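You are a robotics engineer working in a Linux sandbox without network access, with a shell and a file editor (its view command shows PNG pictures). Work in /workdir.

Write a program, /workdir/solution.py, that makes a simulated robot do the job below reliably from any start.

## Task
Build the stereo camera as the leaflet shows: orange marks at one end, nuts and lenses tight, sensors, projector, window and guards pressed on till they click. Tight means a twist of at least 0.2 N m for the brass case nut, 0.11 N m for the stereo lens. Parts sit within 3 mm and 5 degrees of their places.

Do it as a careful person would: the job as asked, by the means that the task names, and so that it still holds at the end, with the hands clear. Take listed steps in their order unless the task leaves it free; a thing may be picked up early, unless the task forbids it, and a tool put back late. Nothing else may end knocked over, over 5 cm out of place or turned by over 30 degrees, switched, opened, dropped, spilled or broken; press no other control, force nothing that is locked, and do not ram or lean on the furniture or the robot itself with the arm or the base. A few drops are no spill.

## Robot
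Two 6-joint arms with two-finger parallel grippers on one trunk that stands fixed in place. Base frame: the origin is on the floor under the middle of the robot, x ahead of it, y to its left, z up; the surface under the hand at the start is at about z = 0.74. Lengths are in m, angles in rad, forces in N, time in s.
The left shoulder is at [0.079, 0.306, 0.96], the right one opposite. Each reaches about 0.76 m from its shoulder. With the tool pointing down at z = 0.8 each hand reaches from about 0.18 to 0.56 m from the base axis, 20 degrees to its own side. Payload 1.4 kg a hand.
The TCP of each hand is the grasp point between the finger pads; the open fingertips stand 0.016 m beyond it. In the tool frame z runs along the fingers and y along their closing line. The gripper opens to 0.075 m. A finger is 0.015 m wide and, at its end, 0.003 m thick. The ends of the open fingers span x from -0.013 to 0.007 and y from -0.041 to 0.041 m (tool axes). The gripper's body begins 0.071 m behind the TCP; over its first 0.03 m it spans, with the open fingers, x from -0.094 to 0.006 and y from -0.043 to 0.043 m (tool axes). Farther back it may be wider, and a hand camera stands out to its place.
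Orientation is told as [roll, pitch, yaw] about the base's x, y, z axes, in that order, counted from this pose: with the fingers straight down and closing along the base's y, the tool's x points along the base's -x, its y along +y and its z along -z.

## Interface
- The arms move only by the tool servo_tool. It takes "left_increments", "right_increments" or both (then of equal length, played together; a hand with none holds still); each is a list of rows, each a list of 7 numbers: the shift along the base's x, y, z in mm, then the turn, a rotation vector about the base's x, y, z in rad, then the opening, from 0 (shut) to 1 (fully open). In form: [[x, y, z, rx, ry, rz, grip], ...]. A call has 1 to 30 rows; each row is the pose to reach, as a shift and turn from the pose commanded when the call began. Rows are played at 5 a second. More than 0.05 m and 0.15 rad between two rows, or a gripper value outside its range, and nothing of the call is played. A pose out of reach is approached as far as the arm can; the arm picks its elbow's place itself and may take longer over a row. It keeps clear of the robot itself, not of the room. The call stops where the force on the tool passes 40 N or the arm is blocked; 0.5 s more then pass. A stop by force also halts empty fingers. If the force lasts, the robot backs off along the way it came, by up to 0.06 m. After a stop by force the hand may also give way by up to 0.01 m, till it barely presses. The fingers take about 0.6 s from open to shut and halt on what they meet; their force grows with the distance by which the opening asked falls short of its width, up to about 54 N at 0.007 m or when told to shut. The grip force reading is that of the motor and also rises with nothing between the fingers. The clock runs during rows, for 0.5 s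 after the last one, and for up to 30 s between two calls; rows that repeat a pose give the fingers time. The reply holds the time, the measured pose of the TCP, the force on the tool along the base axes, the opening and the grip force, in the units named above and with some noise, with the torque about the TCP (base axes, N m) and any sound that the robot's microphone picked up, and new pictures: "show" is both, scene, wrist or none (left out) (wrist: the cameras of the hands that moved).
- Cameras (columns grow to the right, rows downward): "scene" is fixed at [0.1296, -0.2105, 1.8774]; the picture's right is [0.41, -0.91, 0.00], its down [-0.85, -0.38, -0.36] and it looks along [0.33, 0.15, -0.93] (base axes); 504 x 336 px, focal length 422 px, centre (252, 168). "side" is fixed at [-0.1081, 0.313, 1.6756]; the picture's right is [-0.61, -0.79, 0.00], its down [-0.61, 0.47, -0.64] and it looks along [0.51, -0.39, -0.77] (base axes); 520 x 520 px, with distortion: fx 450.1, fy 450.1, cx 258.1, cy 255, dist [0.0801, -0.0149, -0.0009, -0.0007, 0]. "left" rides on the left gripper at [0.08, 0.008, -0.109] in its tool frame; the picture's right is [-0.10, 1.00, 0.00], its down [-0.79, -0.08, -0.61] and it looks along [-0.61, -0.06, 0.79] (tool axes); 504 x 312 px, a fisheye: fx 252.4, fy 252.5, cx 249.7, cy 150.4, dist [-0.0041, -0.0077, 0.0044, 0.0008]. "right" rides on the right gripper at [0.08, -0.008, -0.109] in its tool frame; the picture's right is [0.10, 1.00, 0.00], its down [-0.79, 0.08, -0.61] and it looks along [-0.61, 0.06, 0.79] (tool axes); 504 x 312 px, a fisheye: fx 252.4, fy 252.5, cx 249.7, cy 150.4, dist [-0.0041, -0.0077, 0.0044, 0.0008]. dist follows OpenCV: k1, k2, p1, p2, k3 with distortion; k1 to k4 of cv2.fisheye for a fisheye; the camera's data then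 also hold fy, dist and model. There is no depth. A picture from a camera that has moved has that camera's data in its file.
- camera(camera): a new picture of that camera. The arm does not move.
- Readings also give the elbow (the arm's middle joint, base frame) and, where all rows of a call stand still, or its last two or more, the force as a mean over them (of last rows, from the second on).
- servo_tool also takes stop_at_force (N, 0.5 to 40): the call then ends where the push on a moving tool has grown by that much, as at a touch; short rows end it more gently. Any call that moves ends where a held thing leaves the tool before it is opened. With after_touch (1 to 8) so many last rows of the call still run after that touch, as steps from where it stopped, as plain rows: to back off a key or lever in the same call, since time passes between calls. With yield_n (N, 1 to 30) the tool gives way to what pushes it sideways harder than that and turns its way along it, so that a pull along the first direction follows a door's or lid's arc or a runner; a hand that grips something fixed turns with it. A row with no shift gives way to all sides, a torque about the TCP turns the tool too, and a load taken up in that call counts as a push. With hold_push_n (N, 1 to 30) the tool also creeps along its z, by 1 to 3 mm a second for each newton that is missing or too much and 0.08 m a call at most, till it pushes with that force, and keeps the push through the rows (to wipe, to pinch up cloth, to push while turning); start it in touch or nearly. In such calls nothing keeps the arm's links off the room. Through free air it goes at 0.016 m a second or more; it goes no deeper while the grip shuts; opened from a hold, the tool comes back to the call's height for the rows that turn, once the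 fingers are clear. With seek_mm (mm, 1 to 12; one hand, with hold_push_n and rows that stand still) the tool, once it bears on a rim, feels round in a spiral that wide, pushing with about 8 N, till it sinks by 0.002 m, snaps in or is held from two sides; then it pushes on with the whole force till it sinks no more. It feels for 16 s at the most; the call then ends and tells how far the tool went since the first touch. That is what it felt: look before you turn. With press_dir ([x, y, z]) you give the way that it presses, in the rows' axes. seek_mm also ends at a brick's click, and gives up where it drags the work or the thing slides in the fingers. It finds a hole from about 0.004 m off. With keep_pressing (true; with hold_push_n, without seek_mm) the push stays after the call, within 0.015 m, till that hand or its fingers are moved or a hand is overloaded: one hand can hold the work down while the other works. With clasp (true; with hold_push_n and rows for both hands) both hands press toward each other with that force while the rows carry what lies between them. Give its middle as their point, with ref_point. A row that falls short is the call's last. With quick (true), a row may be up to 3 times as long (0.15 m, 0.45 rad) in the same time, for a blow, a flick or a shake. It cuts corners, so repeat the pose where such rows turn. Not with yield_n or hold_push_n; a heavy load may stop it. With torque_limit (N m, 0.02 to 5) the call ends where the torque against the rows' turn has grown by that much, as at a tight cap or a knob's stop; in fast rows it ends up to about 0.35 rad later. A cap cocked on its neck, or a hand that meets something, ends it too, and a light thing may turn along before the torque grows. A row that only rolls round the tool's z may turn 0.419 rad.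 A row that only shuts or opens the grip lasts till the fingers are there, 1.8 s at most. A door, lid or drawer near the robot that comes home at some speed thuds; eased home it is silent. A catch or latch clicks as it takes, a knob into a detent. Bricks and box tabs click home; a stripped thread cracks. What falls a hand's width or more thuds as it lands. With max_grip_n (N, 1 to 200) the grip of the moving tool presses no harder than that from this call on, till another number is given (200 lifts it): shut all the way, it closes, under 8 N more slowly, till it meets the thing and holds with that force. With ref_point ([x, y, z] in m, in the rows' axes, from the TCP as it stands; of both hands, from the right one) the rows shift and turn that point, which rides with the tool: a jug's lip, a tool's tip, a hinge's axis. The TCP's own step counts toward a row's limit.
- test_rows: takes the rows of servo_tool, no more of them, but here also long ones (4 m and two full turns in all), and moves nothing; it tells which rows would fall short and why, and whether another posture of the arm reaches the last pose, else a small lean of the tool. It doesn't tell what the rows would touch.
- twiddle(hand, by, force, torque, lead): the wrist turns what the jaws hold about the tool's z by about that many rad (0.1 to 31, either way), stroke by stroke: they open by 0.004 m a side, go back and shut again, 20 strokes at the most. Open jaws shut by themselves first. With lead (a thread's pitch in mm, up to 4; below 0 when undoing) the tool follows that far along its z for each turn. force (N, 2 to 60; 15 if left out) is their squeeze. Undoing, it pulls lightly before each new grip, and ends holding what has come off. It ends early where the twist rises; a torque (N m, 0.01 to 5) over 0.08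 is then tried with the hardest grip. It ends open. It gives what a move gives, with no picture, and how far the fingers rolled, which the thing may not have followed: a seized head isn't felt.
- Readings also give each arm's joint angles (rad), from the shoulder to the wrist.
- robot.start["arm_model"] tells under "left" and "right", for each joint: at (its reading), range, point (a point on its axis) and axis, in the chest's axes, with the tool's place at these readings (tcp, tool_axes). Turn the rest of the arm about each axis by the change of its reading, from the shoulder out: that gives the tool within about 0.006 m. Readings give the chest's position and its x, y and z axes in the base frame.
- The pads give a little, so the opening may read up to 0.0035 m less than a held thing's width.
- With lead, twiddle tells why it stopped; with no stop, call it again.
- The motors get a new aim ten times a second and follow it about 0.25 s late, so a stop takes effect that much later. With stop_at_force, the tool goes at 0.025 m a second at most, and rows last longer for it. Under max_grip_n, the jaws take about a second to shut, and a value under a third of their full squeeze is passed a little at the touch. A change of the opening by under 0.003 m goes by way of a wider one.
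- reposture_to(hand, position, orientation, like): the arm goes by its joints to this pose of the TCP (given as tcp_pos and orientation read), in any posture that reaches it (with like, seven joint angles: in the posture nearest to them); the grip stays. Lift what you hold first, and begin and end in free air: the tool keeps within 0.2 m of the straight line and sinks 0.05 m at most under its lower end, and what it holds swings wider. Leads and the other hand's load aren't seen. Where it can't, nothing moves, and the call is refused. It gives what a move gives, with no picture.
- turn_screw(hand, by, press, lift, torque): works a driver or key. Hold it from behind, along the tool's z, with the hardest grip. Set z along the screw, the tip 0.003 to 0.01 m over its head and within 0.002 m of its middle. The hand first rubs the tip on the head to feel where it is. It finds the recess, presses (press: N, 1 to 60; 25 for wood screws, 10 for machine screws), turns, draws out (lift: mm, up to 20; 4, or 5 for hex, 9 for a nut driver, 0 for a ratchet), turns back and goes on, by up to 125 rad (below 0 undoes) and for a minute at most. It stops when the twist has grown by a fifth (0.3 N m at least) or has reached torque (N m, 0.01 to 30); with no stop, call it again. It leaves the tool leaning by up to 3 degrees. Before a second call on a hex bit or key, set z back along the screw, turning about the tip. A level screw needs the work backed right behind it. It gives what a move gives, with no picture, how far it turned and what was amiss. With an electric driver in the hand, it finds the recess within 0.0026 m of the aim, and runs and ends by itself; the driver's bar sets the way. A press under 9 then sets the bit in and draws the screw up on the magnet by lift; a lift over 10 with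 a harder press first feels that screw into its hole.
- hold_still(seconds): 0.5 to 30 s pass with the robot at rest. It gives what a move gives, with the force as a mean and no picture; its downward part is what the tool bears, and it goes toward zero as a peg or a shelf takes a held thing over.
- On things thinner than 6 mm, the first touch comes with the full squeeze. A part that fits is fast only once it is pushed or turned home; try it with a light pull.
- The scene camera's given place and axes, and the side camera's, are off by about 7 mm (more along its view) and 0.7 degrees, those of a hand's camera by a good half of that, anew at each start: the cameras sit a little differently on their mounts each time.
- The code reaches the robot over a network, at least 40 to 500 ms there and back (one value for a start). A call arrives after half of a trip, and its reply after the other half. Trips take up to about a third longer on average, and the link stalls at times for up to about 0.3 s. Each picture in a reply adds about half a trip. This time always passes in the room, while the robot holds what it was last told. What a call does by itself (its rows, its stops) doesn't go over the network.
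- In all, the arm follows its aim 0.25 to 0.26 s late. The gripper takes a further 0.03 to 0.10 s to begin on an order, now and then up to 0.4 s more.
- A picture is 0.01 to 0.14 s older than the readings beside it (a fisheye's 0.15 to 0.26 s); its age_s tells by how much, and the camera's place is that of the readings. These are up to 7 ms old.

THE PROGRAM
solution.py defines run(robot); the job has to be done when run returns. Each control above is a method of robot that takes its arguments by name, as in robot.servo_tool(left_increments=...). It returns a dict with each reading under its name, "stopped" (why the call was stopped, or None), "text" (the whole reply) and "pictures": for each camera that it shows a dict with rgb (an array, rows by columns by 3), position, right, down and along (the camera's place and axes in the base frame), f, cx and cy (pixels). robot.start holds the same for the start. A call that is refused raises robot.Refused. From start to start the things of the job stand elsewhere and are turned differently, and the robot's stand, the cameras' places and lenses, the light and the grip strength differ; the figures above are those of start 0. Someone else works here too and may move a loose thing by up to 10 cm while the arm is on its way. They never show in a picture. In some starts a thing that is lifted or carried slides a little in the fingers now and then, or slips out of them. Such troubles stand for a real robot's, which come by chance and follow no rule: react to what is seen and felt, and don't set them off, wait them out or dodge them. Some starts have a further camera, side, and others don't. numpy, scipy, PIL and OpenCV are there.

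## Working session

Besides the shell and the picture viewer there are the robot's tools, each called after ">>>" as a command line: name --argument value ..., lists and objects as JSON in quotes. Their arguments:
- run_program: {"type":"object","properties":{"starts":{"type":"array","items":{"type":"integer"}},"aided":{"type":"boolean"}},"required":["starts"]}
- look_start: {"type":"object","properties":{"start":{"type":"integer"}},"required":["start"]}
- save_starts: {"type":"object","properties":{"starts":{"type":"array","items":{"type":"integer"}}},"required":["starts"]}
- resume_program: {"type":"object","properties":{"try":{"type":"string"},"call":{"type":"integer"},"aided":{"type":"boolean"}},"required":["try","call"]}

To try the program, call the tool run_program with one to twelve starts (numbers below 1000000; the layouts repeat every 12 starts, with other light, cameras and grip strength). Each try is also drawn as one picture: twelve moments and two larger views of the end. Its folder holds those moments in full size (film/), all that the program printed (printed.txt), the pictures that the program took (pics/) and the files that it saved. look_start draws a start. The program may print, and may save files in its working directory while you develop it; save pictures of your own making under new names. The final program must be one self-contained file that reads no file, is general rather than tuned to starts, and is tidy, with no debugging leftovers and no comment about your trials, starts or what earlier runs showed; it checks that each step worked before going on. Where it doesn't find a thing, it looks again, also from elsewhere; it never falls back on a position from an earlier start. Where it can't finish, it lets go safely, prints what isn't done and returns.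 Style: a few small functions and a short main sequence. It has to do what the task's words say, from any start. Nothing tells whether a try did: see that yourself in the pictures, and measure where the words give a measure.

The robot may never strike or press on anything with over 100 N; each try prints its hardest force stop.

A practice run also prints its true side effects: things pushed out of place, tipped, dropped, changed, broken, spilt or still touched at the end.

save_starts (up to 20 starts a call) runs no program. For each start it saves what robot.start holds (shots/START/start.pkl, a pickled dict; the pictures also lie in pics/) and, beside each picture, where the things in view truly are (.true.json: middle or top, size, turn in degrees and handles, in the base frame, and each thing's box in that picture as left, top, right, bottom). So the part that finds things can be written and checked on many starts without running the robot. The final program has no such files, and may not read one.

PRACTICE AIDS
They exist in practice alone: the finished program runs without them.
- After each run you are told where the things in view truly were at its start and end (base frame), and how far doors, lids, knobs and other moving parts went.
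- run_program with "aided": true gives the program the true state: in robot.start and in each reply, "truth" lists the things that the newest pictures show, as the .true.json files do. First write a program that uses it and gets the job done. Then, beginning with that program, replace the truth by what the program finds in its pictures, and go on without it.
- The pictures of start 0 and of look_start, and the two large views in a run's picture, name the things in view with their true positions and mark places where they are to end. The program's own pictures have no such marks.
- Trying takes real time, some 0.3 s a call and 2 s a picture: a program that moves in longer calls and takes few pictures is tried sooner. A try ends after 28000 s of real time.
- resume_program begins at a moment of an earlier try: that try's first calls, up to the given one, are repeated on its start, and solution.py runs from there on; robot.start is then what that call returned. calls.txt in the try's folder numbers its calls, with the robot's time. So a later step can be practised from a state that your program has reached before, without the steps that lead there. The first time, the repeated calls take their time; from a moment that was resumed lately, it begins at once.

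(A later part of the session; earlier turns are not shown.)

>>> run_program --starts '[60,61,62,63,64,65,66,67,68,69,70,71]' --aided true

```text
start 60: the program ran to its end; ended at 751 s after 217 calls; force stops 0; side effects: none; picture: runs/018_start60/film.png
truly, at the start (base frame, m): main circuit board middle [0.634, 0.242, 0.749], turned -1.0 degrees; white spacer middle [0.34, -0.154, 0.75], turned 134.0 degrees; white spacer middle [0.417, 0.153, 0.75], turned -113.0 degrees; camera shell middle [0.618, -0.437, 0.759], turned 75.0 degrees; image sensor middle [0.411, 0.037, 0.748], turned 41.0 degrees; image sensor middle [0.554, 0.083, 0.748], turned -38.0 degrees; pattern projector middle [0.341, 0.195, 0.75], turned 105.0 degrees; projector window middle [0.402, -0.128, 0.748], turned 25.0 degrees; brass case nut middle [0.341, 0.033, 0.747], turned 69.0 degrees; stereo lens middle [0.367, -0.316, 0.76], turned -112.0 degrees; lens guard middle [0.475, -0.303, 0.764], turned 128.0 degrees; brass case nut middle [0.463, 0.311, 0.747], turned -45.0 degrees; stereo lens middle [0.341, -0.409, 0.76], turned -41.0 degrees; lens guard middle [0.461, -0.445, 0.764], turned 92.0 degrees; camera back plate middle [0.475, -0.12, 0.773], turned -90.0 degrees
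truly, at the end (base frame, m): main circuit board middle [0.475, -0.121, 0.766], turned -90.0 degrees; white spacer middle [0.34, -0.154, 0.75], turned 134.0 degrees; white spacer middle [0.417, 0.153, 0.75], turned -113.0 degrees; camera shell middle [0.618, -0.437, 0.759], turned 75.0 degrees; image sensor middle [0.411, 0.037, 0.748], turned 41.0 degrees; image sensor middle [0.554, 0.083, 0.748], turned -38.0 degrees; pattern projector middle [0.341, 0.195, 0.75], turned 105.0 degrees; projector window middle [0.402, -0.128, 0.748], turned 25.0 degrees; brass case nut middle [0.341, 0.033, 0.747], turned 69.0 degrees; stereo lens middle [0.367, -0.316, 0.76], turned -112.0 degrees; lens guard middle [0.475, -0.303, 0.764], turned 128.0 degrees; brass case nut middle [0.463, 0.311, 0.747], turned -45.0 degrees; stereo lens middle [0.341, -0.409, 0.76], turned -41.0 degrees; lens guard middle [0.461, -0.445, 0.764], turned 92.0 degrees; camera back plate middle [0.475, -0.12, 0.773], turned -90.0 degrees
Stopped, as no board is to be seen. Not fitted: board, sensor, sensor, projector, spacer, spacer, shell, nut, nut, lens, lens, window, guard, guard.
found@118s all boa:l------------ <#91 the board doesn't go onto its seat> > boa:r+h? <#118 the board doesn't sit on its seat> <#120 the board is no longer where it lay> <#152 no board is to be seen> <#184 no board is to be seen> <#216 no board is to be seen> | 751s, wall 623, cpu 145

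start 61: the program ran to its end; ended at 2106 s after 839 calls; force stops 0; side effects: none; picture: runs/018_start61/film.png
truly, at the start (base frame, m): main circuit board middle [0.639, 0.336, 0.749], turned -90.0 degrees; white spacer middle [0.412, 0.359, 0.75], turned -33.0 degrees; white spacer middle [0.566, 0.374, 0.75], turned 35.0 degrees; camera shell middle [0.665, -0.266, 0.759], turned 174.0 degrees; image sensor middle [0.403, 0.229, 0.748], turned -143.0 degrees; image sensor middle [0.409, 0.42, 0.748], turned -122.0 degrees; pattern projector middle [0.515, 0.467, 0.75], turned -67.0 degrees; projector window middle [0.377, -0.128, 0.748], turned -16.0 degrees; brass case nut middle [0.458, 0.337, 0.747], turned -83.0 degrees; stereo lens middle [0.389, -0.204, 0.76], turned 120.0 degrees; lens guard middle [0.513, -0.18, 0.764], turned 81.0 degrees; brass case nut middle [0.342, 0.459, 0.747], turned -96.0 degrees; stereo lens middle [0.352, -0.378, 0.76], turned 114.0 degrees; lens guard middle [0.465, -0.35, 0.764], turned -87.0 degrees; camera back plate middle [0.525, 0.08, 0.773], turned -90.0 degrees
truly, at the end (base frame, m): main circuit board middle [0.524, 0.08, 0.766], turned -90.0 degrees; white spacer middle [0.525, 0.196, 0.769], turned -44.0 degrees; white spacer middle [0.525, -0.036, 0.769], turned -3.0 degrees; camera shell middle [0.524, 0.08, 0.773], turned -90.0 degrees; image sensor middle [0.524, 0.142, 0.767], turned -91.0 degrees; image sensor middle [0.524, 0.018, 0.767], turned -179.0 degrees; pattern projector middle [0.524, 0.08, 0.768], turned 179.0 degrees; projector window middle [0.524, 0.08, 0.788], turned -2.0 degrees; brass case nut middle [0.524, 0.196, 0.791], turned -135.0 degrees;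 stereo lens middle [0.524, 0.142, 0.807], turned 157.0 degrees; lens guard middle [0.524, 0.142, 0.808], turned 107.0 degrees; brass case nut middle [0.524, -0.036, 0.791], turned 176.0 degrees; stereo lens middle [0.524, 0.018, 0.807], turned 173.0 degrees; lens guard middle [0.524, 0.018, 0.808], turned -45.0 degrees; camera back plate middle [0.524, 0.08, 0.773], turned -90.0 degrees
found@139s all boa:l------------ <#125 the board doesn't go onto its seat> > boa:l+h sen:l+c sen:l+c pro:l+c spa:l+h spa:l+h she:r+h nut:l+h T38.0 T0.1 nut:l+h T38.2 T0.1 len:l+h T18.7 T0.1 len:r+h T19.3 T0.0 win:l+x+x---------- <#756 the window doesn't go onto its seat> > win:l+c gua:r+ #812!stopped in row 8 (right hand):/None #813!stopped in row 27 (right hand)/snapc gua:r+c | 2106s, wall 2100, cpu 116

start 62: the program ran to its end; ended at 2612 s after 726 calls; force stops 0; side effects: none; picture: runs/018_start62/film.png
truly, at the start (base frame, m): main circuit board middle [0.53, 0.014, 0.749], turned -88.0 degrees; white spacer middle [0.492, -0.148, 0.75], turned 49.0 degrees; white spacer middle [0.323, -0.032, 0.75], turned 9.0 degrees; camera shell middle [0.516, -0.408, 0.759], turned 63.0 degrees; image sensor middle [0.299, 0.037, 0.748], turned -78.0 degrees; image sensor middle [0.366, 0.131, 0.748], turned -13.0 degrees; pattern projector middle [0.37, 0.278, 0.75], turned 87.0 degrees; projector window middle [0.356, -0.359, 0.748], turned -89.0 degrees; brass case nut middle [0.217, 0.027, 0.747], turned 3.0 degrees; stereo lens middle [0.264, -0.452, 0.76], turned 134.0 degrees; lens guard middle [0.369, -0.433, 0.764], turned -58.0 degrees; brass case nut middle [0.219, 0.089, 0.747], turned 2.0 degrees; stereo lens middle [0.292, -0.548, 0.76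], turned 68.0 degrees; lens guard middle [0.359, -0.539, 0.764], turned 82.0 degrees; camera back plate middle [0.425, -0.12, 0.773], turned -90.0 degrees
truly, at the end (base frame, m): main circuit board middle [0.424, -0.121, 0.766], turned -90.0 degrees; white spacer middle [0.424, -0.005, 0.769], turned 83.0 degrees; white spacer middle [0.424, -0.236, 0.769], turned -29.0 degrees; camera shell middle [0.424, -0.121, 0.773], turned -90.0 degrees; image sensor middle [0.424, -0.059, 0.767], turned -90.0 degrees; image sensor middle [0.424, -0.183, 0.767], turned -89.0 degrees; pattern projector middle [0.424, -0.121, 0.768], turned 87.0 degrees; projector window middle [0.356, -0.359, 0.748], turned -89.0 degrees; brass case nut middle [0.424, -0.237, 0.791], turned -80.0 degrees; stereo lens middle [0.264, -0.452, 0.76], turned 134.0 degrees; lens guard middle [0.369, -0.433, 0.764], turned -58.0 degrees; brass case nut middle [0.424, -0.005, 0.791], turned 8.0 degrees; stereo lens middle [0.424, -0.059, 0.807], turned 127.0 degrees; lens guard middle [0.359, -0.539, 0.764], turned 82.0 degrees; camera back plate middle [0.424, -0.121, 0.773], turned -90.0 degrees
Stopped, as the lens can't be picked up. Not fitted: lens, window, guard, guard.
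found@165s all <#37 the board is no longer where it lay> boa:l+h sen:r+c sen:r+c pro:r-+c spa:r+h spa:r+h she:r+h nut:l+h T38.2 T0.1 <#303 the fingers didn't close on the nut> nut:r+h T38.2 T0.1 <#404 the lens is no longer where it lay> len:r+h T18.9 T0.1 <#463 the lens is no longer where it lay> <#473 the lens is no longer where it lay> <#482 the lens is no longer where it lay> <#492 the lens is no longer where it lay> <#502 the lens is no longer where it lay> <#511 the lens is no longer where it lay> <#512 the lens is no longer where it lay> <#522 the lens is no longer where it lay> <#522 the lens can't be picked up> <#531 the lens is no longer where it lay> <#541 the lens is no longer where it lay> <#550 the lens is no longer where it lay> <#551 the lens is no longer where it lay> <#561 the lens is no longer where it lay> <#570 the lens is no longer where it lay> <#572 the lens is no longer where it lay> <#581 the lens is no longer where it lay> <#581 the lens can't be picked up> <#590 the lens is no longer where it lay> <#591 the lens is no longer where it lay> <#593 the lens is no longer where it lay> <#603 the lens is no longer where it lay> <#612 the lens is no longer where it lay> <#613 the lens is no longer where it lay> <#614 the lens is no longer where it lay> <#624 the lens is no longer where it lay> <#624 the lens can't be picked up> <#633 the lens is no longer where it lay> <#643 the lens is no longer where it lay> <#652 the lens is no longer where it lay> <#662 | 2612s, wall 2012, cpu 253

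start 63: the program ran to its end; ended at 967 s after 401 calls; force stops 0; side effects: none; picture: runs/018_start63/film.png
truly, at the start (base frame, m): main circuit board middle [0.574, 0.387, 0.749], turned 156.0 degrees; white spacer middle [0.532, 0.075, 0.75], turned 84.0 degrees; white spacer middle [0.416, -0.107, 0.75], turned 35.0 degrees; camera shell middle [0.647, -0.18, 0.759], turned 92.0 degrees; image sensor middle [0.393, 0.136, 0.748], turned 74.0 degrees; image sensor middle [0.306, 0.177, 0.748], turned 127.0 degrees; pattern projector middle [0.358, 0.288, 0.75], turned 127.0 degrees; projector window middle [0.29, -0.189, 0.748], turned -59.0 degrees; brass case nut middle [0.265, 0.233, 0.747], turned 116.0 degrees; stereo lens middle [0.413, -0.208, 0.76], turned -176.0 degrees; lens guard middle [0.473, -0.314, 0.764], turned -140.0 degrees; brass case nut middle [0.407, 0.343, 0.747], turned -173.0 degrees; stereo lens middle [0.401, -0.509, 0.76], turned -95.0 degrees; lens guard middle [0.31, -0.409, 0.764], turned 45.0 degrees; camera back plate middle [0.475, -0.02, 0.773], turned -90.0 degrees
truly, at the end (base frame, m): main circuit board middle [0.475, -0.02, 0.766], turned -90.0 degrees; white spacer middle [0.475, 0.095, 0.769], turned 54.0 degrees; camera shell middle [0.475, -0.02, 0.773], turned -90.0 degrees; image sensor middle [0.475, 0.042, 0.767], turned 91.0 degrees; image sensor middle [0.475, -0.082, 0.767], turned 91.0 degrees; pattern projector middle [0.475, -0.02, 0.768], turned 93.0 degrees; projector window middle [0.29, -0.189, 0.748], turned -59.0 degrees; brass case nut middle [0.475, -0.137, 0.791], turned 57.0 degrees; stereo lens middle [0.413, -0.208, 0.76], turned -176.0 degrees; lens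 guard middle [0.473, -0.314, 0.764], turned -140.0 degrees; brass case nut middle [0.476, 0.095, 0.791], turned 123.0 degrees; stereo lens middle [0.401, -0.509, 0.76], turned -95.0 degrees; lens guard middle [0.31, -0.409, 0.764], turned 45.0 degrees
Stopped, as there is no room to turn the nut. Not fitted: nut, lens, lens, window, guard, guard.
found@122s all boa:l > boa:l+h sen:l+c sen:r+c pro:l+c spa:l+h spa:r+h she:r > she:r+h nut:l+h T38.1 T0.1 nut:r+h T38.1 <#398 there is no room to turn the nut> <#398 there is no room to turn the nut> <#398 there is no room to turn the nut> <#398 there is no room to turn the nut> <#398 there is no room to turn the nut> | 967s, wall 1006, cpu 70

start 64: the program ran to its end; ended at 1386 s after 521 calls; force stops 0; side effects: none; picture: runs/018_start64/film.png
truly, at the start (base frame, m): main circuit board middle [0.695, 0.331, 0.749], turned 85.0 degrees; white spacer middle [0.368, 0.073, 0.75], turned -157.0 degrees; white spacer middle [0.536, 0.309, 0.75], turned 9.0 degrees; camera shell middle [0.462, -0.411, 0.759], turned -7.0 degrees; image sensor middle [0.447, 0.316, 0.748], turned 16.0 degrees; image sensor middle [0.485, 0.369, 0.748], turned -175.0 degrees; pattern projector middle [0.416, 0.45, 0.75], turned 175.0 degrees; projector window middle [0.379, -0.065, 0.748], turned 27.0 degrees; brass case nut middle [0.384, 0.279, 0.747], turned -17.0 degrees; stereo lens middle [0.351, -0.184, 0.76], turned 136.0 degrees; lens guard middle [0.547, -0.16, 0.764], turned -29.0 degrees; brass case nut middle [0.333, 0.297, 0.747], turned -94.0 degrees; stereo lens middle [0.328, -0.249, 0.76], turned -134.0 degrees; lens guard middle [0.454, -0.161, 0.764], turned 148.0 degrees; camera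 back plate middle [0.525, 0.03, 0.773], turned -90.0 degrees
truly, at the end (base frame, m): main circuit board middle [0.525, 0.03, 0.766], turned -90.0 degrees; white spacer middle [0.525, -0.087, 0.769], turned 171.0 degrees; white spacer middle [0.525, 0.146, 0.769], turned -11.0 degrees; camera shell middle [0.524, 0.03, 0.773], turned -90.0 degrees; image sensor middle [0.525, 0.092, 0.767], turned 1.0 degrees; image sensor middle [0.525, -0.032, 0.767], turned -180.0 degrees; pattern projector middle [0.525, 0.03, 0.768], turned 89.0 degrees; projector window middle [0.379, -0.065, 0.748], turned 27.0 degrees; brass case nut middle [0.525, -0.086, 0.791], turned -48.0 degrees; stereo lens middle [0.351, -0.184, 0.76], turned 136.0 degrees; lens guard middle [0.547, -0.16, 0.764], turned -29.0 degrees; brass case nut middle [0.525, 0.146, 0.791], turned -141.0 degrees; stereo lens middle [0.328, -0.249, 0.76], turned -134.0 degrees; lens guard middle [0.454, -0.161, 0.764], turned 148.0 degrees
Stopped, as there is no room to turn the nut. Not fitted: nut, lens, lens, window, guard, guard.
found@103s all boa:l > boa:l------------ <#128 the board doesn't go onto its seat> > boa:l+h sen:l+c sen:l+c pro:l---+c spa:l+h spa:r+h she:r+h nut:l+h T38.0 T0.1 <#438 the nut is no longer where it lay> nut:l+h T38.0 <#518 there is no room to turn the nut> <#518 there is no room to turn the nut> <#518 there is no room to turn the nut> <#518 there is no room to turn the nut> <#518 there is no room to turn the nut> | 1386s, wall 1298, cpu 81

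start 65: the program ran to its end; ended at 1710 s after 671 calls; force stops 0; side effects: none; picture: runs/018_start65/film.png
truly, at the start (base frame, m): main circuit board middle [0.652, 0.217, 0.749], turned 97.0 degrees; white spacer middle [0.461, -0.006, 0.75], turned 87.0 degrees; white spacer middle [0.452, -0.047, 0.75], turned -50.0 degrees; camera shell middle [0.631, -0.223, 0.759], turned 105.0 degrees; image sensor middle [0.418, 0.327, 0.748], turned 128.0 degrees; image sensor middle [0.379, 0.217, 0.748], turned 165.0 degrees; pattern projector middle [0.548, 0.415, 0.75], turned -28.0 degrees; projector window middle [0.37, -0.152, 0.748], turned -153.0 degrees; brass case nut middle [0.456, 0.224, 0.747], turned -141.0 degrees; stereo lens middle [0.401, -0.229, 0.76], turned -113.0 degrees; lens guard middle [0.468, -0.229, 0.764], turned -98.0 degrees; brass case nut middle [0.406, 0.374, 0.747], turned -180.0 degrees; stereo lens middle [0.359, -0.284, 0.76], turned -62.0 degrees; lens guard middle [0.457, -0.315, 0.764], turned -106.0 degrees; camera back plate middle [0.525, 0.03, 0.773], turned -90.0 degrees
truly, at the end (base frame, m): main circuit board middle [0.524, 0.03, 0.766], turned -90.0 degrees; white spacer middle [0.524, -0.086, 0.769], turned 101.0 degrees; white spacer middle [0.524, 0.146, 0.769], turned -41.0 degrees; camera shell middle [0.524, 0.03, 0.773], turned -90.0 degrees; image sensor middle [0.524, -0.032, 0.767], turned 91.0 degrees; image sensor middle [0.524, 0.092, 0.767], turned 180.0 degrees; pattern projector middle [0.524, 0.03, 0.768], turned -88.0 degrees; projector window middle [0.524, 0.03, 0.788], turned -128.0 degrees; brass case nut middle [0.525, 0.146, 0.791], turned -169.0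 degrees; stereo lens middle [0.524, 0.092, 0.807], turned -103.0 degrees; lens guard middle [0.524, -0.032, 0.808], turned -77.0 degrees; brass case nut middle [0.525, -0.086, 0.791], turned 88.0 degrees; stereo lens middle [0.524, -0.032, 0.807], turned -29.0 degrees; lens guard middle [0.524, 0.092, 0.808], turned -65.0 degrees
found@90s all boa:l > boa:l+h sen:l+c sen:l+c pro:l---+c spa:l+h spa:r-+h she:r > she:r+h nut:l+h T38.0 T0.1 nut:l+h T38.4 T0.1 len:r+h <#492 the fingers didn't hold the lens> T19.3 T0.2 len:r+h T18.9 T0.0 win:l+c gua:r+c gua:r+c | 1710s, wall 1697, cpu 97

start 66: the program ran to its end; ended at 3003 s after 750 calls; force stops 0; side effects: none; picture: runs/018_start66/film.png
truly, at the start (base frame, m): main circuit board middle [0.609, 0.273, 0.749], turned -91.0 degrees; white spacer middle [0.433, 0.07, 0.75], turned -177.0 degrees; white spacer middle [0.461, 0.233, 0.75], turned 150.0 degrees; camera shell middle [0.57, -0.307, 0.759], turned 89.0 degrees; image sensor middle [0.457, 0.184, 0.748], turned -108.0 degrees; image sensor middle [0.476, 0.388, 0.748], turned -155.0 degrees; pattern projector middle [0.51, 0.457, 0.75], turned 84.0 degrees; projector window middle [0.373, -0.139, 0.748], turned -110.0 degrees; brass case nut middle [0.468, 0.121, 0.747], turned 92.0 degrees; stereo lens middle [0.394, -0.383, 0.76], turned 174.0 degrees; lens guard middle [0.423, -0.288, 0.764], turned -117.0 degrees; brass case nut middle [0.326, 0.282, 0.747], turned -26.0 degrees; stereo lens middle [0.339, -0.366, 0.76], turned 137.0 degrees; lens guard middle [0.467, -0.39, 0.764], turned -82.0 degrees; camera back plate middle [0.525, -0.02, 0.773], turned -90.0 degrees
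truly, at the end (base frame, m): main circuit board middle [0.524, -0.02, 0.766], turned -90.0 degrees; white spacer middle [0.524, 0.096, 0.769], turned -168.0 degrees; white spacer middle [0.525, -0.136, 0.769], turned 108.0 degrees; camera shell middle [0.525, -0.02, 0.773], turned -90.0 degrees; image sensor middle [0.524, 0.042, 0.767], turned -88.0 degrees; image sensor middle [0.525, -0.082, 0.767], turned -179.0 degrees; pattern projector middle [0.524, -0.02, 0.768], turned 4.0 degrees; projector window middle [0.373, -0.139, 0.748], turned -110.0 degrees; brass case nut middle [0.524, 0.096, 0.791], turned 96.0 degrees; stereo lens middle [0.394, -0.383, 0.76], turned 174.0 degrees; lens guard middle [0.423, -0.288, 0.764], turned -117.0 degrees; brass case nut middle [0.437, 0.202, 0.747], turned 126.0 degrees; stereo lens middle [0.339, -0.366, 0.76], turned 137.0 degrees; lens guard middle [0.467, -0.39, 0.764], turned -82.0 degrees
Stopped, as the nut can't be picked up. Not fitted: nut, lens, lens, window, guard, guard.
found@102s all boa:l+h sen:l+c sen:l+c pro:l > pro:r+c spa:l+h spa:l+h she:r+h? <#196 the shell doesn't sit on its seat> she:r+x+h nut:l+h T37.9 T0.1 nut:r #322!stopped in row 9 (right hand):/None <#322 the nut slipped out of the fingers> <#339 the nut is no longer where it lay> <#347 the nut is no longer where it lay> <#356 the nut is no longer where it lay> <#371 the nut is no longer where it lay> <#386 the nut is no longer where it lay> <#400 the nut is no longer where it lay> <#408 the nut is no longer where it lay> <#423 the nut is no longer where it lay> <#423 the nut can't be picked up> <#432 the nut is no longer where it lay> <#447 the nut is no longer where it lay> <#462 the nut is no longer where it lay> <#470 the nut is no longer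 where it lay> <#485 the nut is no longer where it lay> <#500 the nut is no longer where it lay> <#515 the nut is no longer where it lay> <#530 the nut is no longer where it lay> <#530 the nut can't be picked up> <#544 the nut is no longer where it lay> <#552 the nut is no longer where it lay> <#567 the nut is no longer where it lay> <#581 the nut is no longer where it lay> <#596 the nut is no longer where it lay> <#610 the nut is no longer where it lay> <#625 the nut is no longer where it lay> <#640 the nut is no longer where it lay> <#640 the nut can't be picked up> <#655 the nut is no longer where it lay> <#670 the nut is no longer where it lay> <#685 the nut is no longer where it lay> <#699 the nut is no longer where it lay> <#707 the n | 3003s, wall 2076, cpu 347

start 67: the program ran to its end; ended at 1043 s after 320 calls; force stops 3, the hardest at 40 N; side effects: none; picture: runs/018_start67/film.png
truly, at the start (base frame, m): main circuit board middle [0.691, 0.04, 0.749], turned -104.0 degrees; white spacer middle [0.385, 0.367, 0.75], turned -57.0 degrees; white spacer middle [0.425, 0.143, 0.75], turned 144.0 degrees; camera shell middle [0.712, -0.324, 0.759], turned -82.0 degrees; image sensor middle [0.544, 0.205, 0.748], turned -127.0 degrees; image sensor middle [0.554, 0.34, 0.748], turned -131.0 degrees; pattern projector middle [0.504, 0.286, 0.75], turned 74.0 degrees; projector window middle [0.379, -0.06, 0.748], turned -11.0 degrees; brass case nut middle [0.413, 0.308, 0.747], turned -98.0 degrees; stereo lens middle [0.491, -0.204, 0.76], turned -171.0 degrees; lens guard middle [0.593, -0.261, 0.764], turned 129.0 degrees; brass case nut middle [0.535, 0.482, 0.747], turned 10.0 degrees; stereo lens middle [0.418,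 -0.227, 0.76], turned -24.0 degrees; lens guard middle [0.473, -0.321, 0.764], turned -97.0 degrees
truly, at the end (base frame, m): main circuit board middle [0.575, 0.03, 0.769], turned -90.0 degrees; white spacer middle [0.575, -0.085, 0.772], turned -168.0 degrees; white spacer middle [0.575, 0.146, 0.772], turned 125.0 degrees; camera shell middle [0.585, -0.002, 0.789], turned -85.0 degrees; image sensor middle [0.575, -0.032, 0.77], turned -90.0 degrees; image sensor middle [0.575, 0.092, 0.77], turned 180.0 degrees; pattern projector middle [0.575, 0.03, 0.771], turned -1.0 degrees; projector window middle [0.379, -0.06, 0.748], turned -11.0 degrees; brass case nut middle [0.413, 0.308, 0.747], turned -98.0 degrees; stereo lens middle [0.491, -0.204, 0.76], turned -171.0 degrees; lens guard middle [0.593, -0.261, 0.764], turned 129.0 degrees; brass case nut middle [0.535, 0.482, 0.747], turned 10.0 degrees; stereo lens middle [0.418, -0.227, 0.76], turned -24.0 degrees; lens guard middle [0.473, -0.321, 0.764], turned -97.0 degrees
Stopped, as no shell is to be seen. Not fitted: shell, nut, nut, lens, lens, window, guard, guard.
found@144s all boa:l-+h sen:l+c sen:l+c pro:l+c spa:l+h spa:l+h she:r #188!stopped in row 5 (right hand):/None <#188 the shell slipped out of the fingers> <#225 the right arm doesn't get where it should> <#268 the right arm doesn't get where it should> <#277 the right arm doesn't get where it should> #314!stopped in row 16 (right hand)/None #315!stopped in row 2 (right hand):/None #316!stopped in row 9 (right hand):/None <#319 no shell is to be seen> | 1042s, wall 846, cpu 179

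start 68: the program ran to its end; ended at 2491 s after 940 calls; force stops 0; side effects: none; picture: runs/018_start68/film.png
truly, at the start (base frame, m): main circuit board middle [0.575, 0.051, 0.749], turned 83.0 degrees; white spacer middle [0.638, -0.064, 0.75], turned 101.0 degrees; white spacer middle [0.356, -0.027, 0.75], turned 99.0 degrees; camera shell middle [0.53, -0.454, 0.759], turned 180.0 degrees; image sensor middle [0.466, 0.099, 0.748], turned 138.0 degrees; image sensor middle [0.353, 0.122, 0.748], turned 55.0 degrees; pattern projector middle [0.554, 0.348, 0.75], turned -131.0 degrees; projector window middle [0.382, -0.194, 0.748], turned -17.0 degrees; brass case nut middle [0.413, 0.093, 0.747], turned 78.0 degrees; stereo lens middle [0.357, -0.372, 0.76], turned -158.0 degrees; lens guard middle [0.618, -0.382, 0.764], turned 6.0 degrees; brass case nut middle [0.377, 0.306, 0.747], turned -87.0 degrees; stereo lens middle [0.327, -0.498, 0.76], turned 43.0 degrees; lens guard middle [0.479, -0.529, 0.764], turned -124.0 degrees; camera back plate middle [0.475, -0.12, 0.773], turned -90.0 degrees
truly, at the end (base frame, m): main circuit board middle [0.474, -0.121, 0.766], turned -90.0 degrees; white spacer middle [0.474, -0.237, 0.769], turned 56.0 degrees; white spacer middle [0.474, -0.005, 0.769], turned 113.0 degrees; camera shell middle [0.474, -0.12, 0.773], turned -90.0 degrees; image sensor middle [0.474, -0.183, 0.767], turned 90.0 degrees; projector window middle [0.474, -0.12, 0.788], turned -8.0 degrees; brass case nut middle [0.474, -0.005, 0.791], turned 37.0 degrees; stereo lens middle [0.474, -0.058, 0.807], turned -109.0 degrees; lens guard middle [0.474, -0.182, 0.808], turned 30.0 degrees; brass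 case nut middle [0.474, -0.237, 0.791], turned 164.0 degrees; stereo lens middle [0.474, -0.182, 0.807], turned 100.0 degrees; lens guard middle [0.474, -0.058, 0.808], turned -68.0 degrees; camera back plate middle [0.474, -0.121, 0.773], turned -90.0 degrees
found@146s all boa:l > boa:r-+h sen:r+c sen:r-+c pro:l > pro:r+c spa:l+h spa:r+h she:r+h nut:l+h T38.1 T0.1 <#321 the nut is no longer where it lay> nut:r------------ <#457 the nut doesn't go onto its seat> > nut:r--+h T38.2 T0.1 len:r+h T18.9 T0.1 <#630 the lens is no longer where it lay> <#649 the lens is no longer where it lay> <#667 the lens is no longer where it lay> <#669 the lens is no longer where it lay> <#688 the lens is no longer where it lay> <#707 the lens is no longer where it lay> <#726 the lens is no longer where it lay> <#745 the lens is no longer where it lay> <#745 the lens can't be picked up> <#764 the lens is no longer where it lay> <#783 the lens is no longer where it lay> <#801 the lens is no longer where it lay> <#803 the lens is no longer where it lay> len:r+h T18.9 T0.0 win:r+c gua:r+c gua:r+c | 2491s, wall 2304, cpu 233

start 69: the program ran to its end; ended at 944 s after 389 calls; force stops 0; side effects: none; picture: runs/018_start69/film.png
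truly, at the start (base frame, m): main circuit board middle [0.529, 0.176, 0.749], turned -92.0 degrees; white spacer middle [0.718, 0.231, 0.75], turned 1.0 degrees; camera shell middle [0.596, -0.375, 0.759], turned -104.0 degrees; image sensor middle [0.32, -0.021, 0.748], turned -87.0 degrees; image sensor middle [0.389, 0.2, 0.748], turned 63.0 degrees; pattern projector middle [0.35, 0.296, 0.75], turned 40.0 degrees; projector window middle [0.364, -0.283, 0.748], turned -118.0 degrees; brass case nut middle [0.301, 0.223, 0.747], turned 110.0 degrees; stereo lens middle [0.409, -0.335, 0.76], turned -11.0 degrees; lens guard middle [0.472, -0.297, 0.764], turned 127.0 degrees; brass case nut middle [0.34, 0.138, 0.747], turned -137.0 degrees; stereo lens middle [0.288, -0.543, 0.76], turned 29.0 degrees; lens guard middle [0.358, -0.472, 0.764], turned -84.0 degrees; camera back plate middle [0.475, -0.12, 0.773], turned -90.0 degrees
truly, at the end (base frame, m): main circuit board middle [0.475, -0.12, 0.766], turned -90.0 degrees; white spacer middle [0.475, -0.236, 0.769], turned -41.0 degrees; camera shell middle [0.474, -0.121, 0.773], turned -90.0 degrees; image sensor middle [0.475, -0.058, 0.767], turned -90.0 degrees; image sensor middle [0.475, -0.182, 0.767], turned -1.0 degrees; pattern projector middle [0.475, -0.12, 0.768], turned 94.0 degrees; projector window middle [0.364, -0.283, 0.748], turned -118.0 degrees; brass case nut middle [0.475, -0.237, 0.791], turned 33.0 degrees; stereo lens middle [0.409, -0.335, 0.76], turned -11.0 degrees; lens guard middle [0.472, -0.297, 0.764], turned 127.0 degrees; brass case nut middle [0.475, -0.005, 0.791], turned -172.0 degrees; stereo lens middle [0.288, -0.543, 0.76], turned 29.0 degrees; lens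 guard middle [0.358, -0.472, 0.764], turned -84.0 degrees; camera back plate middle [0.475, -0.121, 0.773], turned -90.0 degrees
Stopped, as there is no room to turn the nut. Not fitted: nut, lens, lens, window, guard, guard.
found@146s all boa:l+h sen:r+c sen:r+c pro:l > pro:r+c spa:r+h spa:l+h she:r-+h nut:l+h T38.1 T0.1 nut:r+h T38.1 <#386 there is no room to turn the nut> <#386 there is no room to turn the nut> <#386 there is no room to turn the nut> <#386 there is no room to turn the nut> <#386 there is no room to turn the nut> | 944s, wall 991, cpu 66

start 70: the program ran to its end; ended at 3715 s after 990 calls; force stops 0; side effects: none; picture: runs/018_start70/film.png
truly, at the start (base frame, m): main circuit board middle [0.642, 0.101, 0.749], turned 87.0 degrees; white spacer middle [0.35, -0.154, 0.75], turned -154.0 degrees; white spacer middle [0.365, 0.101, 0.75], turned -142.0 degrees; camera shell middle [0.582, -0.367, 0.759], turned -97.0 degrees; image sensor middle [0.457, 0.141, 0.748], turned 155.0 degrees; image sensor middle [0.415, 0.305, 0.748], turned -74.0 degrees; pattern projector middle [0.551, 0.436, 0.75], turned 101.0 degrees; projector window middle [0.361, -0.354, 0.748], turned -80.0 degrees; brass case nut middle [0.273, 0.159, 0.747], turned -142.0 degrees; stereo lens middle [0.336, -0.28, 0.76], turned -7.0 degrees; lens guard middle [0.437, -0.257, 0.764], turned -135.0 degrees; brass case nut middle [0.348, 0.39, 0.747], turned -30.0 degrees; stereo lens middle [0.271, -0.456, 0.76], turned 121.0 degrees; lens guard middle [0.392, -0.44, 0.764], turned 73.0 degrees; camera back plate middle [0.475, -0.07, 0.773], turned -90.0 degrees
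truly, at the end (base frame, m): main circuit board middle [0.474, -0.07, 0.766], turned -90.0 degrees; white spacer middle [0.474, -0.187, 0.769], turned -179.0 degrees; camera shell middle [0.474, -0.071, 0.773], turned -90.0 degrees; image sensor middle [0.474, -0.008, 0.767], turned -180.0 degrees; pattern projector middle [0.474, -0.07, 0.768], turned 0.0 degrees; projector window middle [0.361, -0.354, 0.748], turned -80.0 degrees; brass case nut middle [0.474, 0.045, 0.791], turned -157.0 degrees; stereo lens middle [0.474, -0.009, 0.807], turned 33.0 degrees; lens guard middle [0.437, -0.257, 0.764], turned -135.0 degrees; brass case nut middle [0.475, -0.187, 0.791], turned -124.0 degrees; stereo lens middle [0.271, -0.456, 0.76], turned 121.0 degrees; lens guard middle [0.392, -0.44, 0.764], turned 73.0 degrees; camera back plate middle [0.474, -0.071, 0.773], turned -90.0 degrees
Stopped, as the lens can't be picked up. Not fitted: lens, window, guard, guard.
found@102s all boa:l > boa:l------------ <#100 the board doesn't go onto its seat> > boa:r-+h? <#130 the board doesn't sit on its seat> boa:r+h sen:l+c sen:l+c pro:l-+c spa:l+h spa:r+h she:r-+h nut:l+h T38.0 T0.1 nut:l+h T38.2 T0.1 len:r+h T18.9 T0.1 <#552 the lens is no longer where it lay> <#553 the lens is no longer where it lay> <#563 the lens is no longer where it lay> <#572 the lens is no longer where it lay> <#582 the lens is no longer where it lay> <#601 the lens is no longer where it lay> <#611 the lens is no longer where it lay> <#629 the lens is no longer where it lay> <#629 the lens can't be picked up> <#648 the lens is no longer where it lay> <#658 the lens is no longer where it lay> <#668 the lens is no longer where it lay> <#677 the lens is no longer where it lay> <#679 the lens is no longer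 where it lay> <#697 the lens is no longer where it lay> <#698 the lens is no longer where it lay> <#699 the lens is no longer where it lay> <#699 the lens can't be picked up> <#709 the lens is no longer where it lay> <#719 the lens is no longer where it lay> <#738 the lens is no longer where it lay> <#748 the lens is no longer where it lay> <#758 the lens is no longer where it lay> <#768 the lens is no longer where it lay> <#787 the lens is no longer where it lay> <#806 the lens is no longer where it lay> <#806 the lens can't be picked up> <#825 the lens is no longer where it lay> <#835 the lens is no longer where it lay> <#853 the lens is no longer where it lay> <#862 the  | 3715s, wall 2704, cpu 354

start 71: the program ran to its end; ended at 1538 s after 633 calls; force stops 0; side effects: none; picture: runs/018_start71/film.png
truly, at the start (base frame, m): main circuit board middle [0.702, 0.372, 0.749], turned -148.0 degrees; white spacer middle [0.595, 0.042, 0.75], turned -149.0 degrees; white spacer middle [0.47, 0.086, 0.75], turned 19.0 degrees; camera shell middle [0.696, -0.298, 0.759], turned 93.0 degrees; image sensor middle [0.43, 0.114, 0.748], turned -83.0 degrees; image sensor middle [0.538, 0.28, 0.748], turned 52.0 degrees; pattern projector middle [0.466, 0.363, 0.75], turned 19.0 degrees; projector window middle [0.452, -0.225, 0.748], turned -65.0 degrees; brass case nut middle [0.364, 0.195, 0.747], turned 55.0 degrees; stereo lens middle [0.384, -0.288, 0.76], turned -70.0 degrees; lens guard middle [0.59, -0.144, 0.764], turned 7.0 degrees; brass case nut middle [0.357, 0.398, 0.747], turned 44.0 degrees; stereo lens middle [0.452, -0.284, 0.76], turned 30.0 degrees; lens guard middle [0.535, -0.35, 0.764], turned 41.0 degrees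; camera back plate middle [0.525, 0.03, 0.773], turned -90.0 degrees
truly, at the end (base frame, m): main circuit board middle [0.524, 0.029, 0.766], turned -90.0 degrees; camera shell middle [0.524, 0.03, 0.773], turned -90.0 degrees; image sensor middle [0.524, -0.033, 0.767], turned -88.0 degrees; image sensor middle [0.524, 0.091, 0.767], turned 93.0 degrees; pattern projector middle [0.524, 0.029, 0.768], turned -91.0 degrees; projector window middle [0.524, 0.03, 0.788], turned -41.0 degrees; brass case nut middle [0.524, 0.145, 0.791], turned 39.0 degrees; stereo lens middle [0.524, -0.032, 0.807], turned -30.0 degrees; lens guard middle [0.524, 0.092, 0.808], turned 28.0 degrees; brass case nut middle [0.524, -0.087, 0.791], turned -44.0 degrees; stereo lens middle [0.524, 0.092, 0.807], turned 78.0 degrees; lens guard middle [0.524, -0.032, 0.808], turned 79.0 degrees
found@128s {'sensor': 3} boa:l > boa:l+h sen:l+c sen:r+c pro:l+c spa:l+h spa:l+h she:r > she:r+h? <#211 the shell doesn't sit on its seat> she:l-+h nut:l+h T38.1 T0.1 nut:l+h T38.0 T0.2 len:r+h T19.1 T0.1 len:r+h T18.9 T0.1 win:r+c gua:r+c gua:r+c | 1538s, wall 1582, cpu 99
```

```bash
cd /workdir; cat > dev/lg.sh <<'E'
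#!/bin/bash
# lg.sh run from to [grep -v pattern]
awk -v a=$2 -v b=$3 '{n=substr($1,2)+0} n>=a && n<=b' /workdir/runs/$1*/log.txt | grep -v "${4:-^$}" | sed 's/   look / /; s/\[ */[/g; s/  */ /g' | cut -c1-${W:-230}
E
chmod +x dev/lg.sh; dev/lg.sh 018_start60 25 56; echo; dev/lg.sh 018_start60 100 121; echo;  dev/lg.sh 018_start61 28 60 admit
```

```text
#25 113s scan_long r(0.398 -0.298 0.948 y-0 t-0) lag[0.6 -0.4 1.2] F[-0.5 0.7 0.1] Mz-0.02 w75.2 pla97/571 she98/393 gua76/155 win96/46 sen100/65 sen98/46 nut90/85 spa100/59 spa83/29
#25 113s admit lens B[195.1 -112.6 0.0 y89.1 t0.0]T[196 -108 0 y-22 t0] [0.357, -0.31]
#25 113s admit guard B[325.5 -14.5 0.0 y88.9 t0.0]T[325 -14 0 y-178 t0] [0.457, -0.439]
#26 118s scan_long r(0.400 -0.399 0.948 y69 t-8) lag[0.3 -1.1 1.9] F[2.6 0.8 0.6] Mz-0.02 w75.2 pla93/243 she98/588 gua65/127 gua85/161 len94/48 win98/50
#26 118s admit lens B[295.6 -130.1 0.0 y89.2 t0.0]T[289 -134 0 y49 t0] [0.341, -0.411]
#26 118s found@118s all
#26 118s PICK board B[-362.3 158.8 0.0 y89.5 t0.0]T[-362 159 0 y89 t0] left merit 0.80 grip x-30
#28 128s scan_long l(0.579 0.253 0.821 y1 t36) lag[1.1 -1. -2.2] F[-2.7 0.8 0. ] Mz0.05 w44.0 board B[-362.4 158.8 0.0 y89.5 t0.0]T[-362 159 0 y89 t0] boa73/193 sen99/96
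#29 130s pick_up l(0.584 0.251 0.792 y0 t37) lag[-2.3 -1.2 -5.3] F[-0.1 0.3 2. ] Mz0.03 w44.0 board B[-362.4 158.8 0.0 y89.4 t0.0]T[-362 159 0 y89 t0] boa75/186 sen100/48
#34 136s pick_up l(0.582 0.249 0.762 y0 t36) lag[-2. -0.9 -4.1] F[0.3 -0.1 0.5] Mz0.05 w44.0 board B[-362.5 158.9 0.0 y89.4 t0.0]T[-362 159 0 y89 t0] boa80/191 sen100/44
#36 140s pick_up l(0.579 0.249 0.796 y0 t35) lag[5.6 -0.1 9. ] F[-0.8 0.4 -1.6] Mz0.03 w27.2 board B[-361.1 155.8 33.7 y89.8 t0.8]T[-360 155 32 y90 t1] boa*76/118 sen100/84
#36 140s picked l(0.579 0.249 0.796 y0 t35) lag[5.6 -0.1 9. ] F[-0.8 0.4 -1.6] Mz0.03 w27.2 board B[-361.1 155.8 33.7 y89.8 t0.8]T[-360 155 32 y90 t1]
#38 148s insert l(0.465 -0.076 0.840 y-90 t36) lag[2.4 -0.9 0.9] F[-4.8 0.9 -1.6] Mz0.02 w27.2 board B[0.3 0.7 78.1 y0.2 t0.6]T[2 -3 77 y0 t0] pla97/35 boa*84/127 win82/60
#40 151s try_entry l(0.467 -0.078 0.830 y-90 t36) lag[0.8 -0.4 -2.1] F[0.4 -0.2 0.1] Mz0.01 w27.2 board B[1.3 2.1 68.6 y0.1 t0.6]T[2 -3 67 y0 t0] pla100/33 boa*84/127 win86/66
#42 154s try_entry l(0.466 -0.077 0.823 y-90 t36) lag[-6.2 7.9 -15.3] F[2.9 -2.4 3.8] Mz0.06 w27.2 board B[0.9 0.7 61.2 y-0.1 t0.8]T[2 -4 60 y0 t0] pla!23/8 boa*87/129 win86/59
#42 154s entry False [0. 0.]
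#44 157s try_entry l(0.464 -0.075 0.826 y-90 t36) lag[2.5 -2.7 2.5] F[-1.9 1.9 -0.6] Mz-0.02 w27.2 board B[-1.2 -0.7 63.6 y-0.0 t0.2]T[0 -5 61 y0 t1] pla!31/11 boa*78/119 win88/61
#46 160s try_entry l(0.470 -0.076 0.823 y-90 t36) lag[-5.6 7.2 -14.5] F[-2.1 1.8 2.3] Mz-0.01 w27.2 board B[1.3 3.7 61.0 y0.0 t1.0]T[1 -1 59 y0 t0] pla100/31 boa*87/127 win84/66
#46 160s entry False [0. 0.]
#48 163s try_entry l(0.467 -0.075 0.824 y-89 t36) lag[1. -1.7 3.4] F[2.2 -1.2 -1. ] Mz-0.02 w27.2 board B[-0.2 0.5 62.5 y0.1 t0.2]T[0 -4 60 y0 t1] pla!40/14 boa*85/129 win83/65
#49 165s try_entry l(0.468 -0.075 0.823 y-89 t36) lag[-6.4 7. -15.1] F[3.5 -1.6 3.3] Mz0.04 w27.2 board B[0.6 1.5 61.2 y0.0 t0.4]T[1 -3 60 y0 t0] pla!24/8 boa*88/130 win92/73
#49 165s entry False [0. 0.]
#51 168s try_entry l(0.467 -0.075 0.827 y-89 t36) lag[1.3 -2.6 1.4] F[-2.9 2.1 -0.4] Mz-0.02 w27.2 board B[0.0 0.4 64.8 y0.1 t0.3]T[0 -4 63 y0 t1] pla!38/13 boa*84/131 win90/69
#52 170s try_entry l(0.468 -0.076 0.823 y-90 t36) lag[-6.5 6.2 -15. ] F[0. -0.3 3.4] Mz0.05 w27.2 board B[1.3 1.8 61.1 y-0.0 t0.3]T[1 -3 60 y0 t1] pla!29/10 boa*89/131 win86/67
#52 170s entry False [1. 0.]
#54 173s try_entry l(0.467 -0.074 0.824 y-90 t36) lag[0.4 -1.6 4. ] F[1.5 -1.4 -0.1] Mz0.00 w27.2 board B[-0.7 -0.1 61.9 y-0.2 t0.2]T[0 -5 60 y-1 t1] pla!40/14 boa*82/120 win86/68
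#55 176s try_entry l(0.467 -0.075 0.823 y-90 t36) lag[-6.4 7.2 -15.3] F[-3.1 2.4 1.6] Mz-0.09 w27.2 board B[0.4 0.8 61.4 y-0.3 t0.3]T[1 -4 60 y-1 t0] pla!31/11 boa*86/126 win89/70
#55 176s entry False [-1. 0.]

#100 253s pick_up r(0.280 -0.154 0.788 y-0 t8) lag[-0.9 0.2 -1.1] F[0.8 -0.9 0.5] Mz0.00 w31.1 board B[12.3 -187.1 0.0 y-1.4 t0.0]T[13 -187 0 y-1 t0] pla100/112 boa72/284 len63/59 spa99/85
#104 258s pick_up r(0.278 -0.154 0.761 y0 t8) lag[-0.5 0.2 -0.8] F[0.7 -0.2 0.3] Mz0.05 w31.1 board B[12.3 -187.1 0.0 y-1.4 t0.0]T[13 -187 0 y-1 t0] pla96/52 boa67/298 len71/77 spa97/85
#106 262s pick_up r(0.276 -0.155 0.799 y0 t8) lag[1.6 1.6 2.5] F[-0.4 0.8 -2.1] Mz0.00 w15.1 board B[13.0 -189.0 38.1 y-1.4 t1.3]T[14 -189 37 y-1 t0] pla99/138 boa*66/294
#106 262s picked r(0.276 -0.155 0.799 y0 t8) lag[1.6 1.6 2.5] F[-0.4 0.8 -2.1] Mz0.00 w15.1 board B[13.0 -189.0 38.1 y-1.4 t1.3]T[14 -189 37 y-1 t0]
#107 265s insert r(0.463 -0.136 0.837 y2 t9) lag[2.2 -0.5 0.5] F[-3.8 -0.4 -1.3] Mz0.00 w15.1 board B[-2.0 -2.2 76.0 y0.1 t0.3]T[-2 -2 75 y0 t1] pla99/500 boa*64/282 gua92/195 sen100/112
#109 268s try_entry r(0.465 -0.136 0.827 y1 t9) lag[0.7 -0.5 -1.9] F[0. 0.1 1.1] Mz-0.05 w15.1 board B[-1.4 0.4 66.6 y0.1 t0.4]T[-1 0 66 y0 t1] pla99/430 boa*67/300 gua94/199 sen100/112
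#111 271s try_entry r(0.464 -0.138 0.815 y1 t8) lag[-2.9 -2.2 -2.1] F[-2.8 -0.2 -0.8] Mz0.00 w15.1 board B[0.4 -0.8 54.1 y-0.1 t0.3]T[1 -1 53 y0 t1] pla97/348 boa*70/293 gua93/196 sen100/112
#111 271s entry True [0. 0.]
#113 275s push_home r(0.465 -0.138 0.778 y1 t9) lag[-2.6 -1.9 -5.5] F[-1.6 0.4 0.6] Mz-0.01 w15.1 board B[0.9 -1.4 18.4 y-0.4 t1.0]T[1 -1 17 y0 t1] pla95/457 boa*56/193 gua87/169 win70/21 sen99/72
#114 277s push_home r(0.465 -0.138 0.778 y2 t8) lag[-6.2 -3.5 -13. ] F[-2.3 -0.2 2. ] Mz-0.03 w15.1 board B[0.6 -1.1 18.1 y-0.2 t0.6]T[1 0 17 y0 t0] pla95/466 boa*57/198 gua86/167 win70/21 sen97/72
#115 278s home True 
#118 282s is_seated r(0.463 -0.138 0.824 y2 t8) lag[1.8 0.7 3.9] F[0.8 -0.8 -1.6] Mz-0.02 w32.3 board B[1.2 -1.0 20.1 y-1.0 t2.3]T[1 0 17 y0 t0] pla90/461 boa62/186 gua93/197 sen100/112
#118 282s SEATED False board B[1.2 -1.0 20.1 y-1.0 t2.3]T[1 0 17 y0 t0]
#118 282s <#118 the board doesn't sit on its seat>
#118 282s PICK board B[1.2 -1.0 20.1 y-1.0 t2.3]T[1 0 17 y0 t0] right merit 0.86 grip x30
#119 285s scan_long r(0.461 -0.140 0.838 y0 t23) lag[0.6 0.7 2.6] F[2.1 0. -1.4] Mz0.05 w32.3 board B[1.3 -1.5 19.7 y-1.0 t1.6]T[1 0 17 y0 t0] pla88/355 she87/359 boa64/211 gua90/189 gua76/19 sen100/112 sen98/86
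#120 288s pick_up r(0.463 -0.139 0.811 y0 t24) lag[-1.2 0.4 -2.9] F[-0.1 -0.7 1.2] Mz-0.01 w32.3 board B[1.3 -1.5 19.7 y-1.0 t1.6]T[1 0 17 y0 t0] pla88/347 boa!52/226 gua86/184 sen100/77
#120 288s forget board B[1.3 -1.5 19.7 y-1.0 t1.6]T[1 0 17 y0 t0] pick_up
#120 288s <#120 the board is no longer where it lay>

#28 139s scan_long r(0.398 -0.299 0.950 y-45 t-0) lag[1.7 0.1 -0.6] F[-2.1 -0.2 -0.2] Mz0.01 w75.2 pla97/167 gua98/201 gua93/190 len56/28
#28 139s found@139s all
#28 139s PICK board B[-255.9 114.8 -0.2 y0.3 t0.0]T[-256 114 0 y0 t0] left merit 0.85 grip x-30
#30 148s scan_long l(0.584 0.403 0.823 y6 t30) lag[-0.8 -1.3 -3.7] F[-3.7 -0.6 0.8] Mz0.03 w32.3 board B[-256.0 114.9 -0.2 y0.3 t0.0]T[-256 114 0 y0 t0] boa82/376
#31 150s pick_up l(0.584 0.401 0.790 y6 t29) lag[-1.2 -2.7 -3.3] F[-1.2 -0.1 -0.1] Mz0.01 w32.3 board B[-256.0 115.0 -0.2 y0.3 t0.0]T[-256 114 0 y0 t0] boa82/386
#35 156s pick_up l(0.585 0.399 0.762 y5 t29) lag[-0.7 -0.6 -3.5] F[-1.9 0. 1.4] Mz-0.02 w32.3 board B[-256.1 115.1 -0.2 y0.3 t0.0]T[-256 114 0 y0 t0] boa79/352 spa69/49
#37 161s pick_up l(0.583 0.399 0.793 y5 t29) lag[3.8 -0.6 9.8] F[1.8 0. -2.1] Mz0.00 w15.4 board B[-256.6 112.8 32.0 y0.3 t1.0]T[-256 112 32 y0 t1] boa*75/337
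#37 161s picked l(0.583 0.399 0.793 y5 t29) lag[3.8 -0.6 9.8] F[1.8 0. -2.1] Mz0.00 w15.4 board B[-256.6 112.8 32.0 y0.3 t1.0]T[-256 112 32 y0 t1]
#38 167s insert l(0.486 0.138 0.835 y4 t29) lag[4.2 -4. 2.2] F[0.5 0.3 -0.9] Mz-0.02 w15.2 board B[-5.5 -5.1 70.2 y-0.7 t1.3]T[-5 -2 62 y0 t2] pla69/471 boa*75/346
#40 170s try_entry l(0.492 0.135 0.830 y5 t30) lag[0.8 -2.1 -1.2] F[0.9 -0.4 0.2] Mz-0.04 w15.2 board B[-1.0 0.5 65.8 y-0.1 t0.3]T[-1 3 60 y1 t2] pla68/459 boa*76/349
#43 176s try_entry l(0.492 0.132 0.828 y5 t30) lag[-9.1 2. -14.4] F[-0.6 0.4 2.6] Mz-0.03 w15.2 board B[2.1 1.2 63.8 y0.1 t0.9]T[2 4 60 y1 t1] pla70/462 boa*76/349
#43 176s entry False [0. 0.]
#45 179s try_entry l(0.492 0.132 0.829 y4 t30) lag[-0.6 0.2 0.2] F[2.4 -1.1 0.1] Mz0.01 w15.2 board B[1.6 0.7 64.5 y-0.2 t0.6]T[1 3 60 y0 t1] pla69/464 boa*75/346
#53 191s try_entry l(0.491 0.133 0.828 y5 t30) lag[-9.9 8.9 -14. ] F[1. -0.6 2.6] Mz0.01 w15.2 board B[0.4 0.6 63.4 y0.2 t1.0]T[0 3 59 y1 t1] pla70/464 boa*75/347
#53 191s entry False [0. 0.]
#55 195s try_entry l(0.491 0.133 0.828 y5 t30) lag[1.2 -0.1 1. ] F[1.4 0.7 0.5] Mz0.08 w15.2 board B[0.0 -0.2 64.0 y0.3 t0.8]T[-1 3 60 y1 t1] pla71/470 boa*75/346
#56 198s try_entry l(0.491 0.131 0.828 y5 t30) lag[-8.3 3.3 -14. ] F[0.2 -0.4 3.6] Mz0.04 w15.2 board B[1.0 0.6 63.5 y0.4 t1.0]T[0 3 59 y1 t1] pla70/464 boa*75/346
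#56 198s entry False [0. 0.]
#58 202s try_entry l(0.491 0.131 0.829 y5 t30) lag[1.2 -0.2 0.6] F[0.9 0. 0.1] Mz0.04 w15.2 board B[1.5 -0.2 64.6 y0.3 t0.6]T[1 2 60 y1 t1] pla71/471 boa*75/348
#59 204s try_entry l(0.492 0.129 0.828 y5 t31) lag[-8.7 3.9 -14.5] F[0.3 -0.4 3.4] Mz0.00 w15.2 board B[3.1 1.4 63.9 y0.2 t1.0]T[2 4 59 y1 t2] pla71/471 boa*75/348
#59 204s entry False [1. 0.]
```

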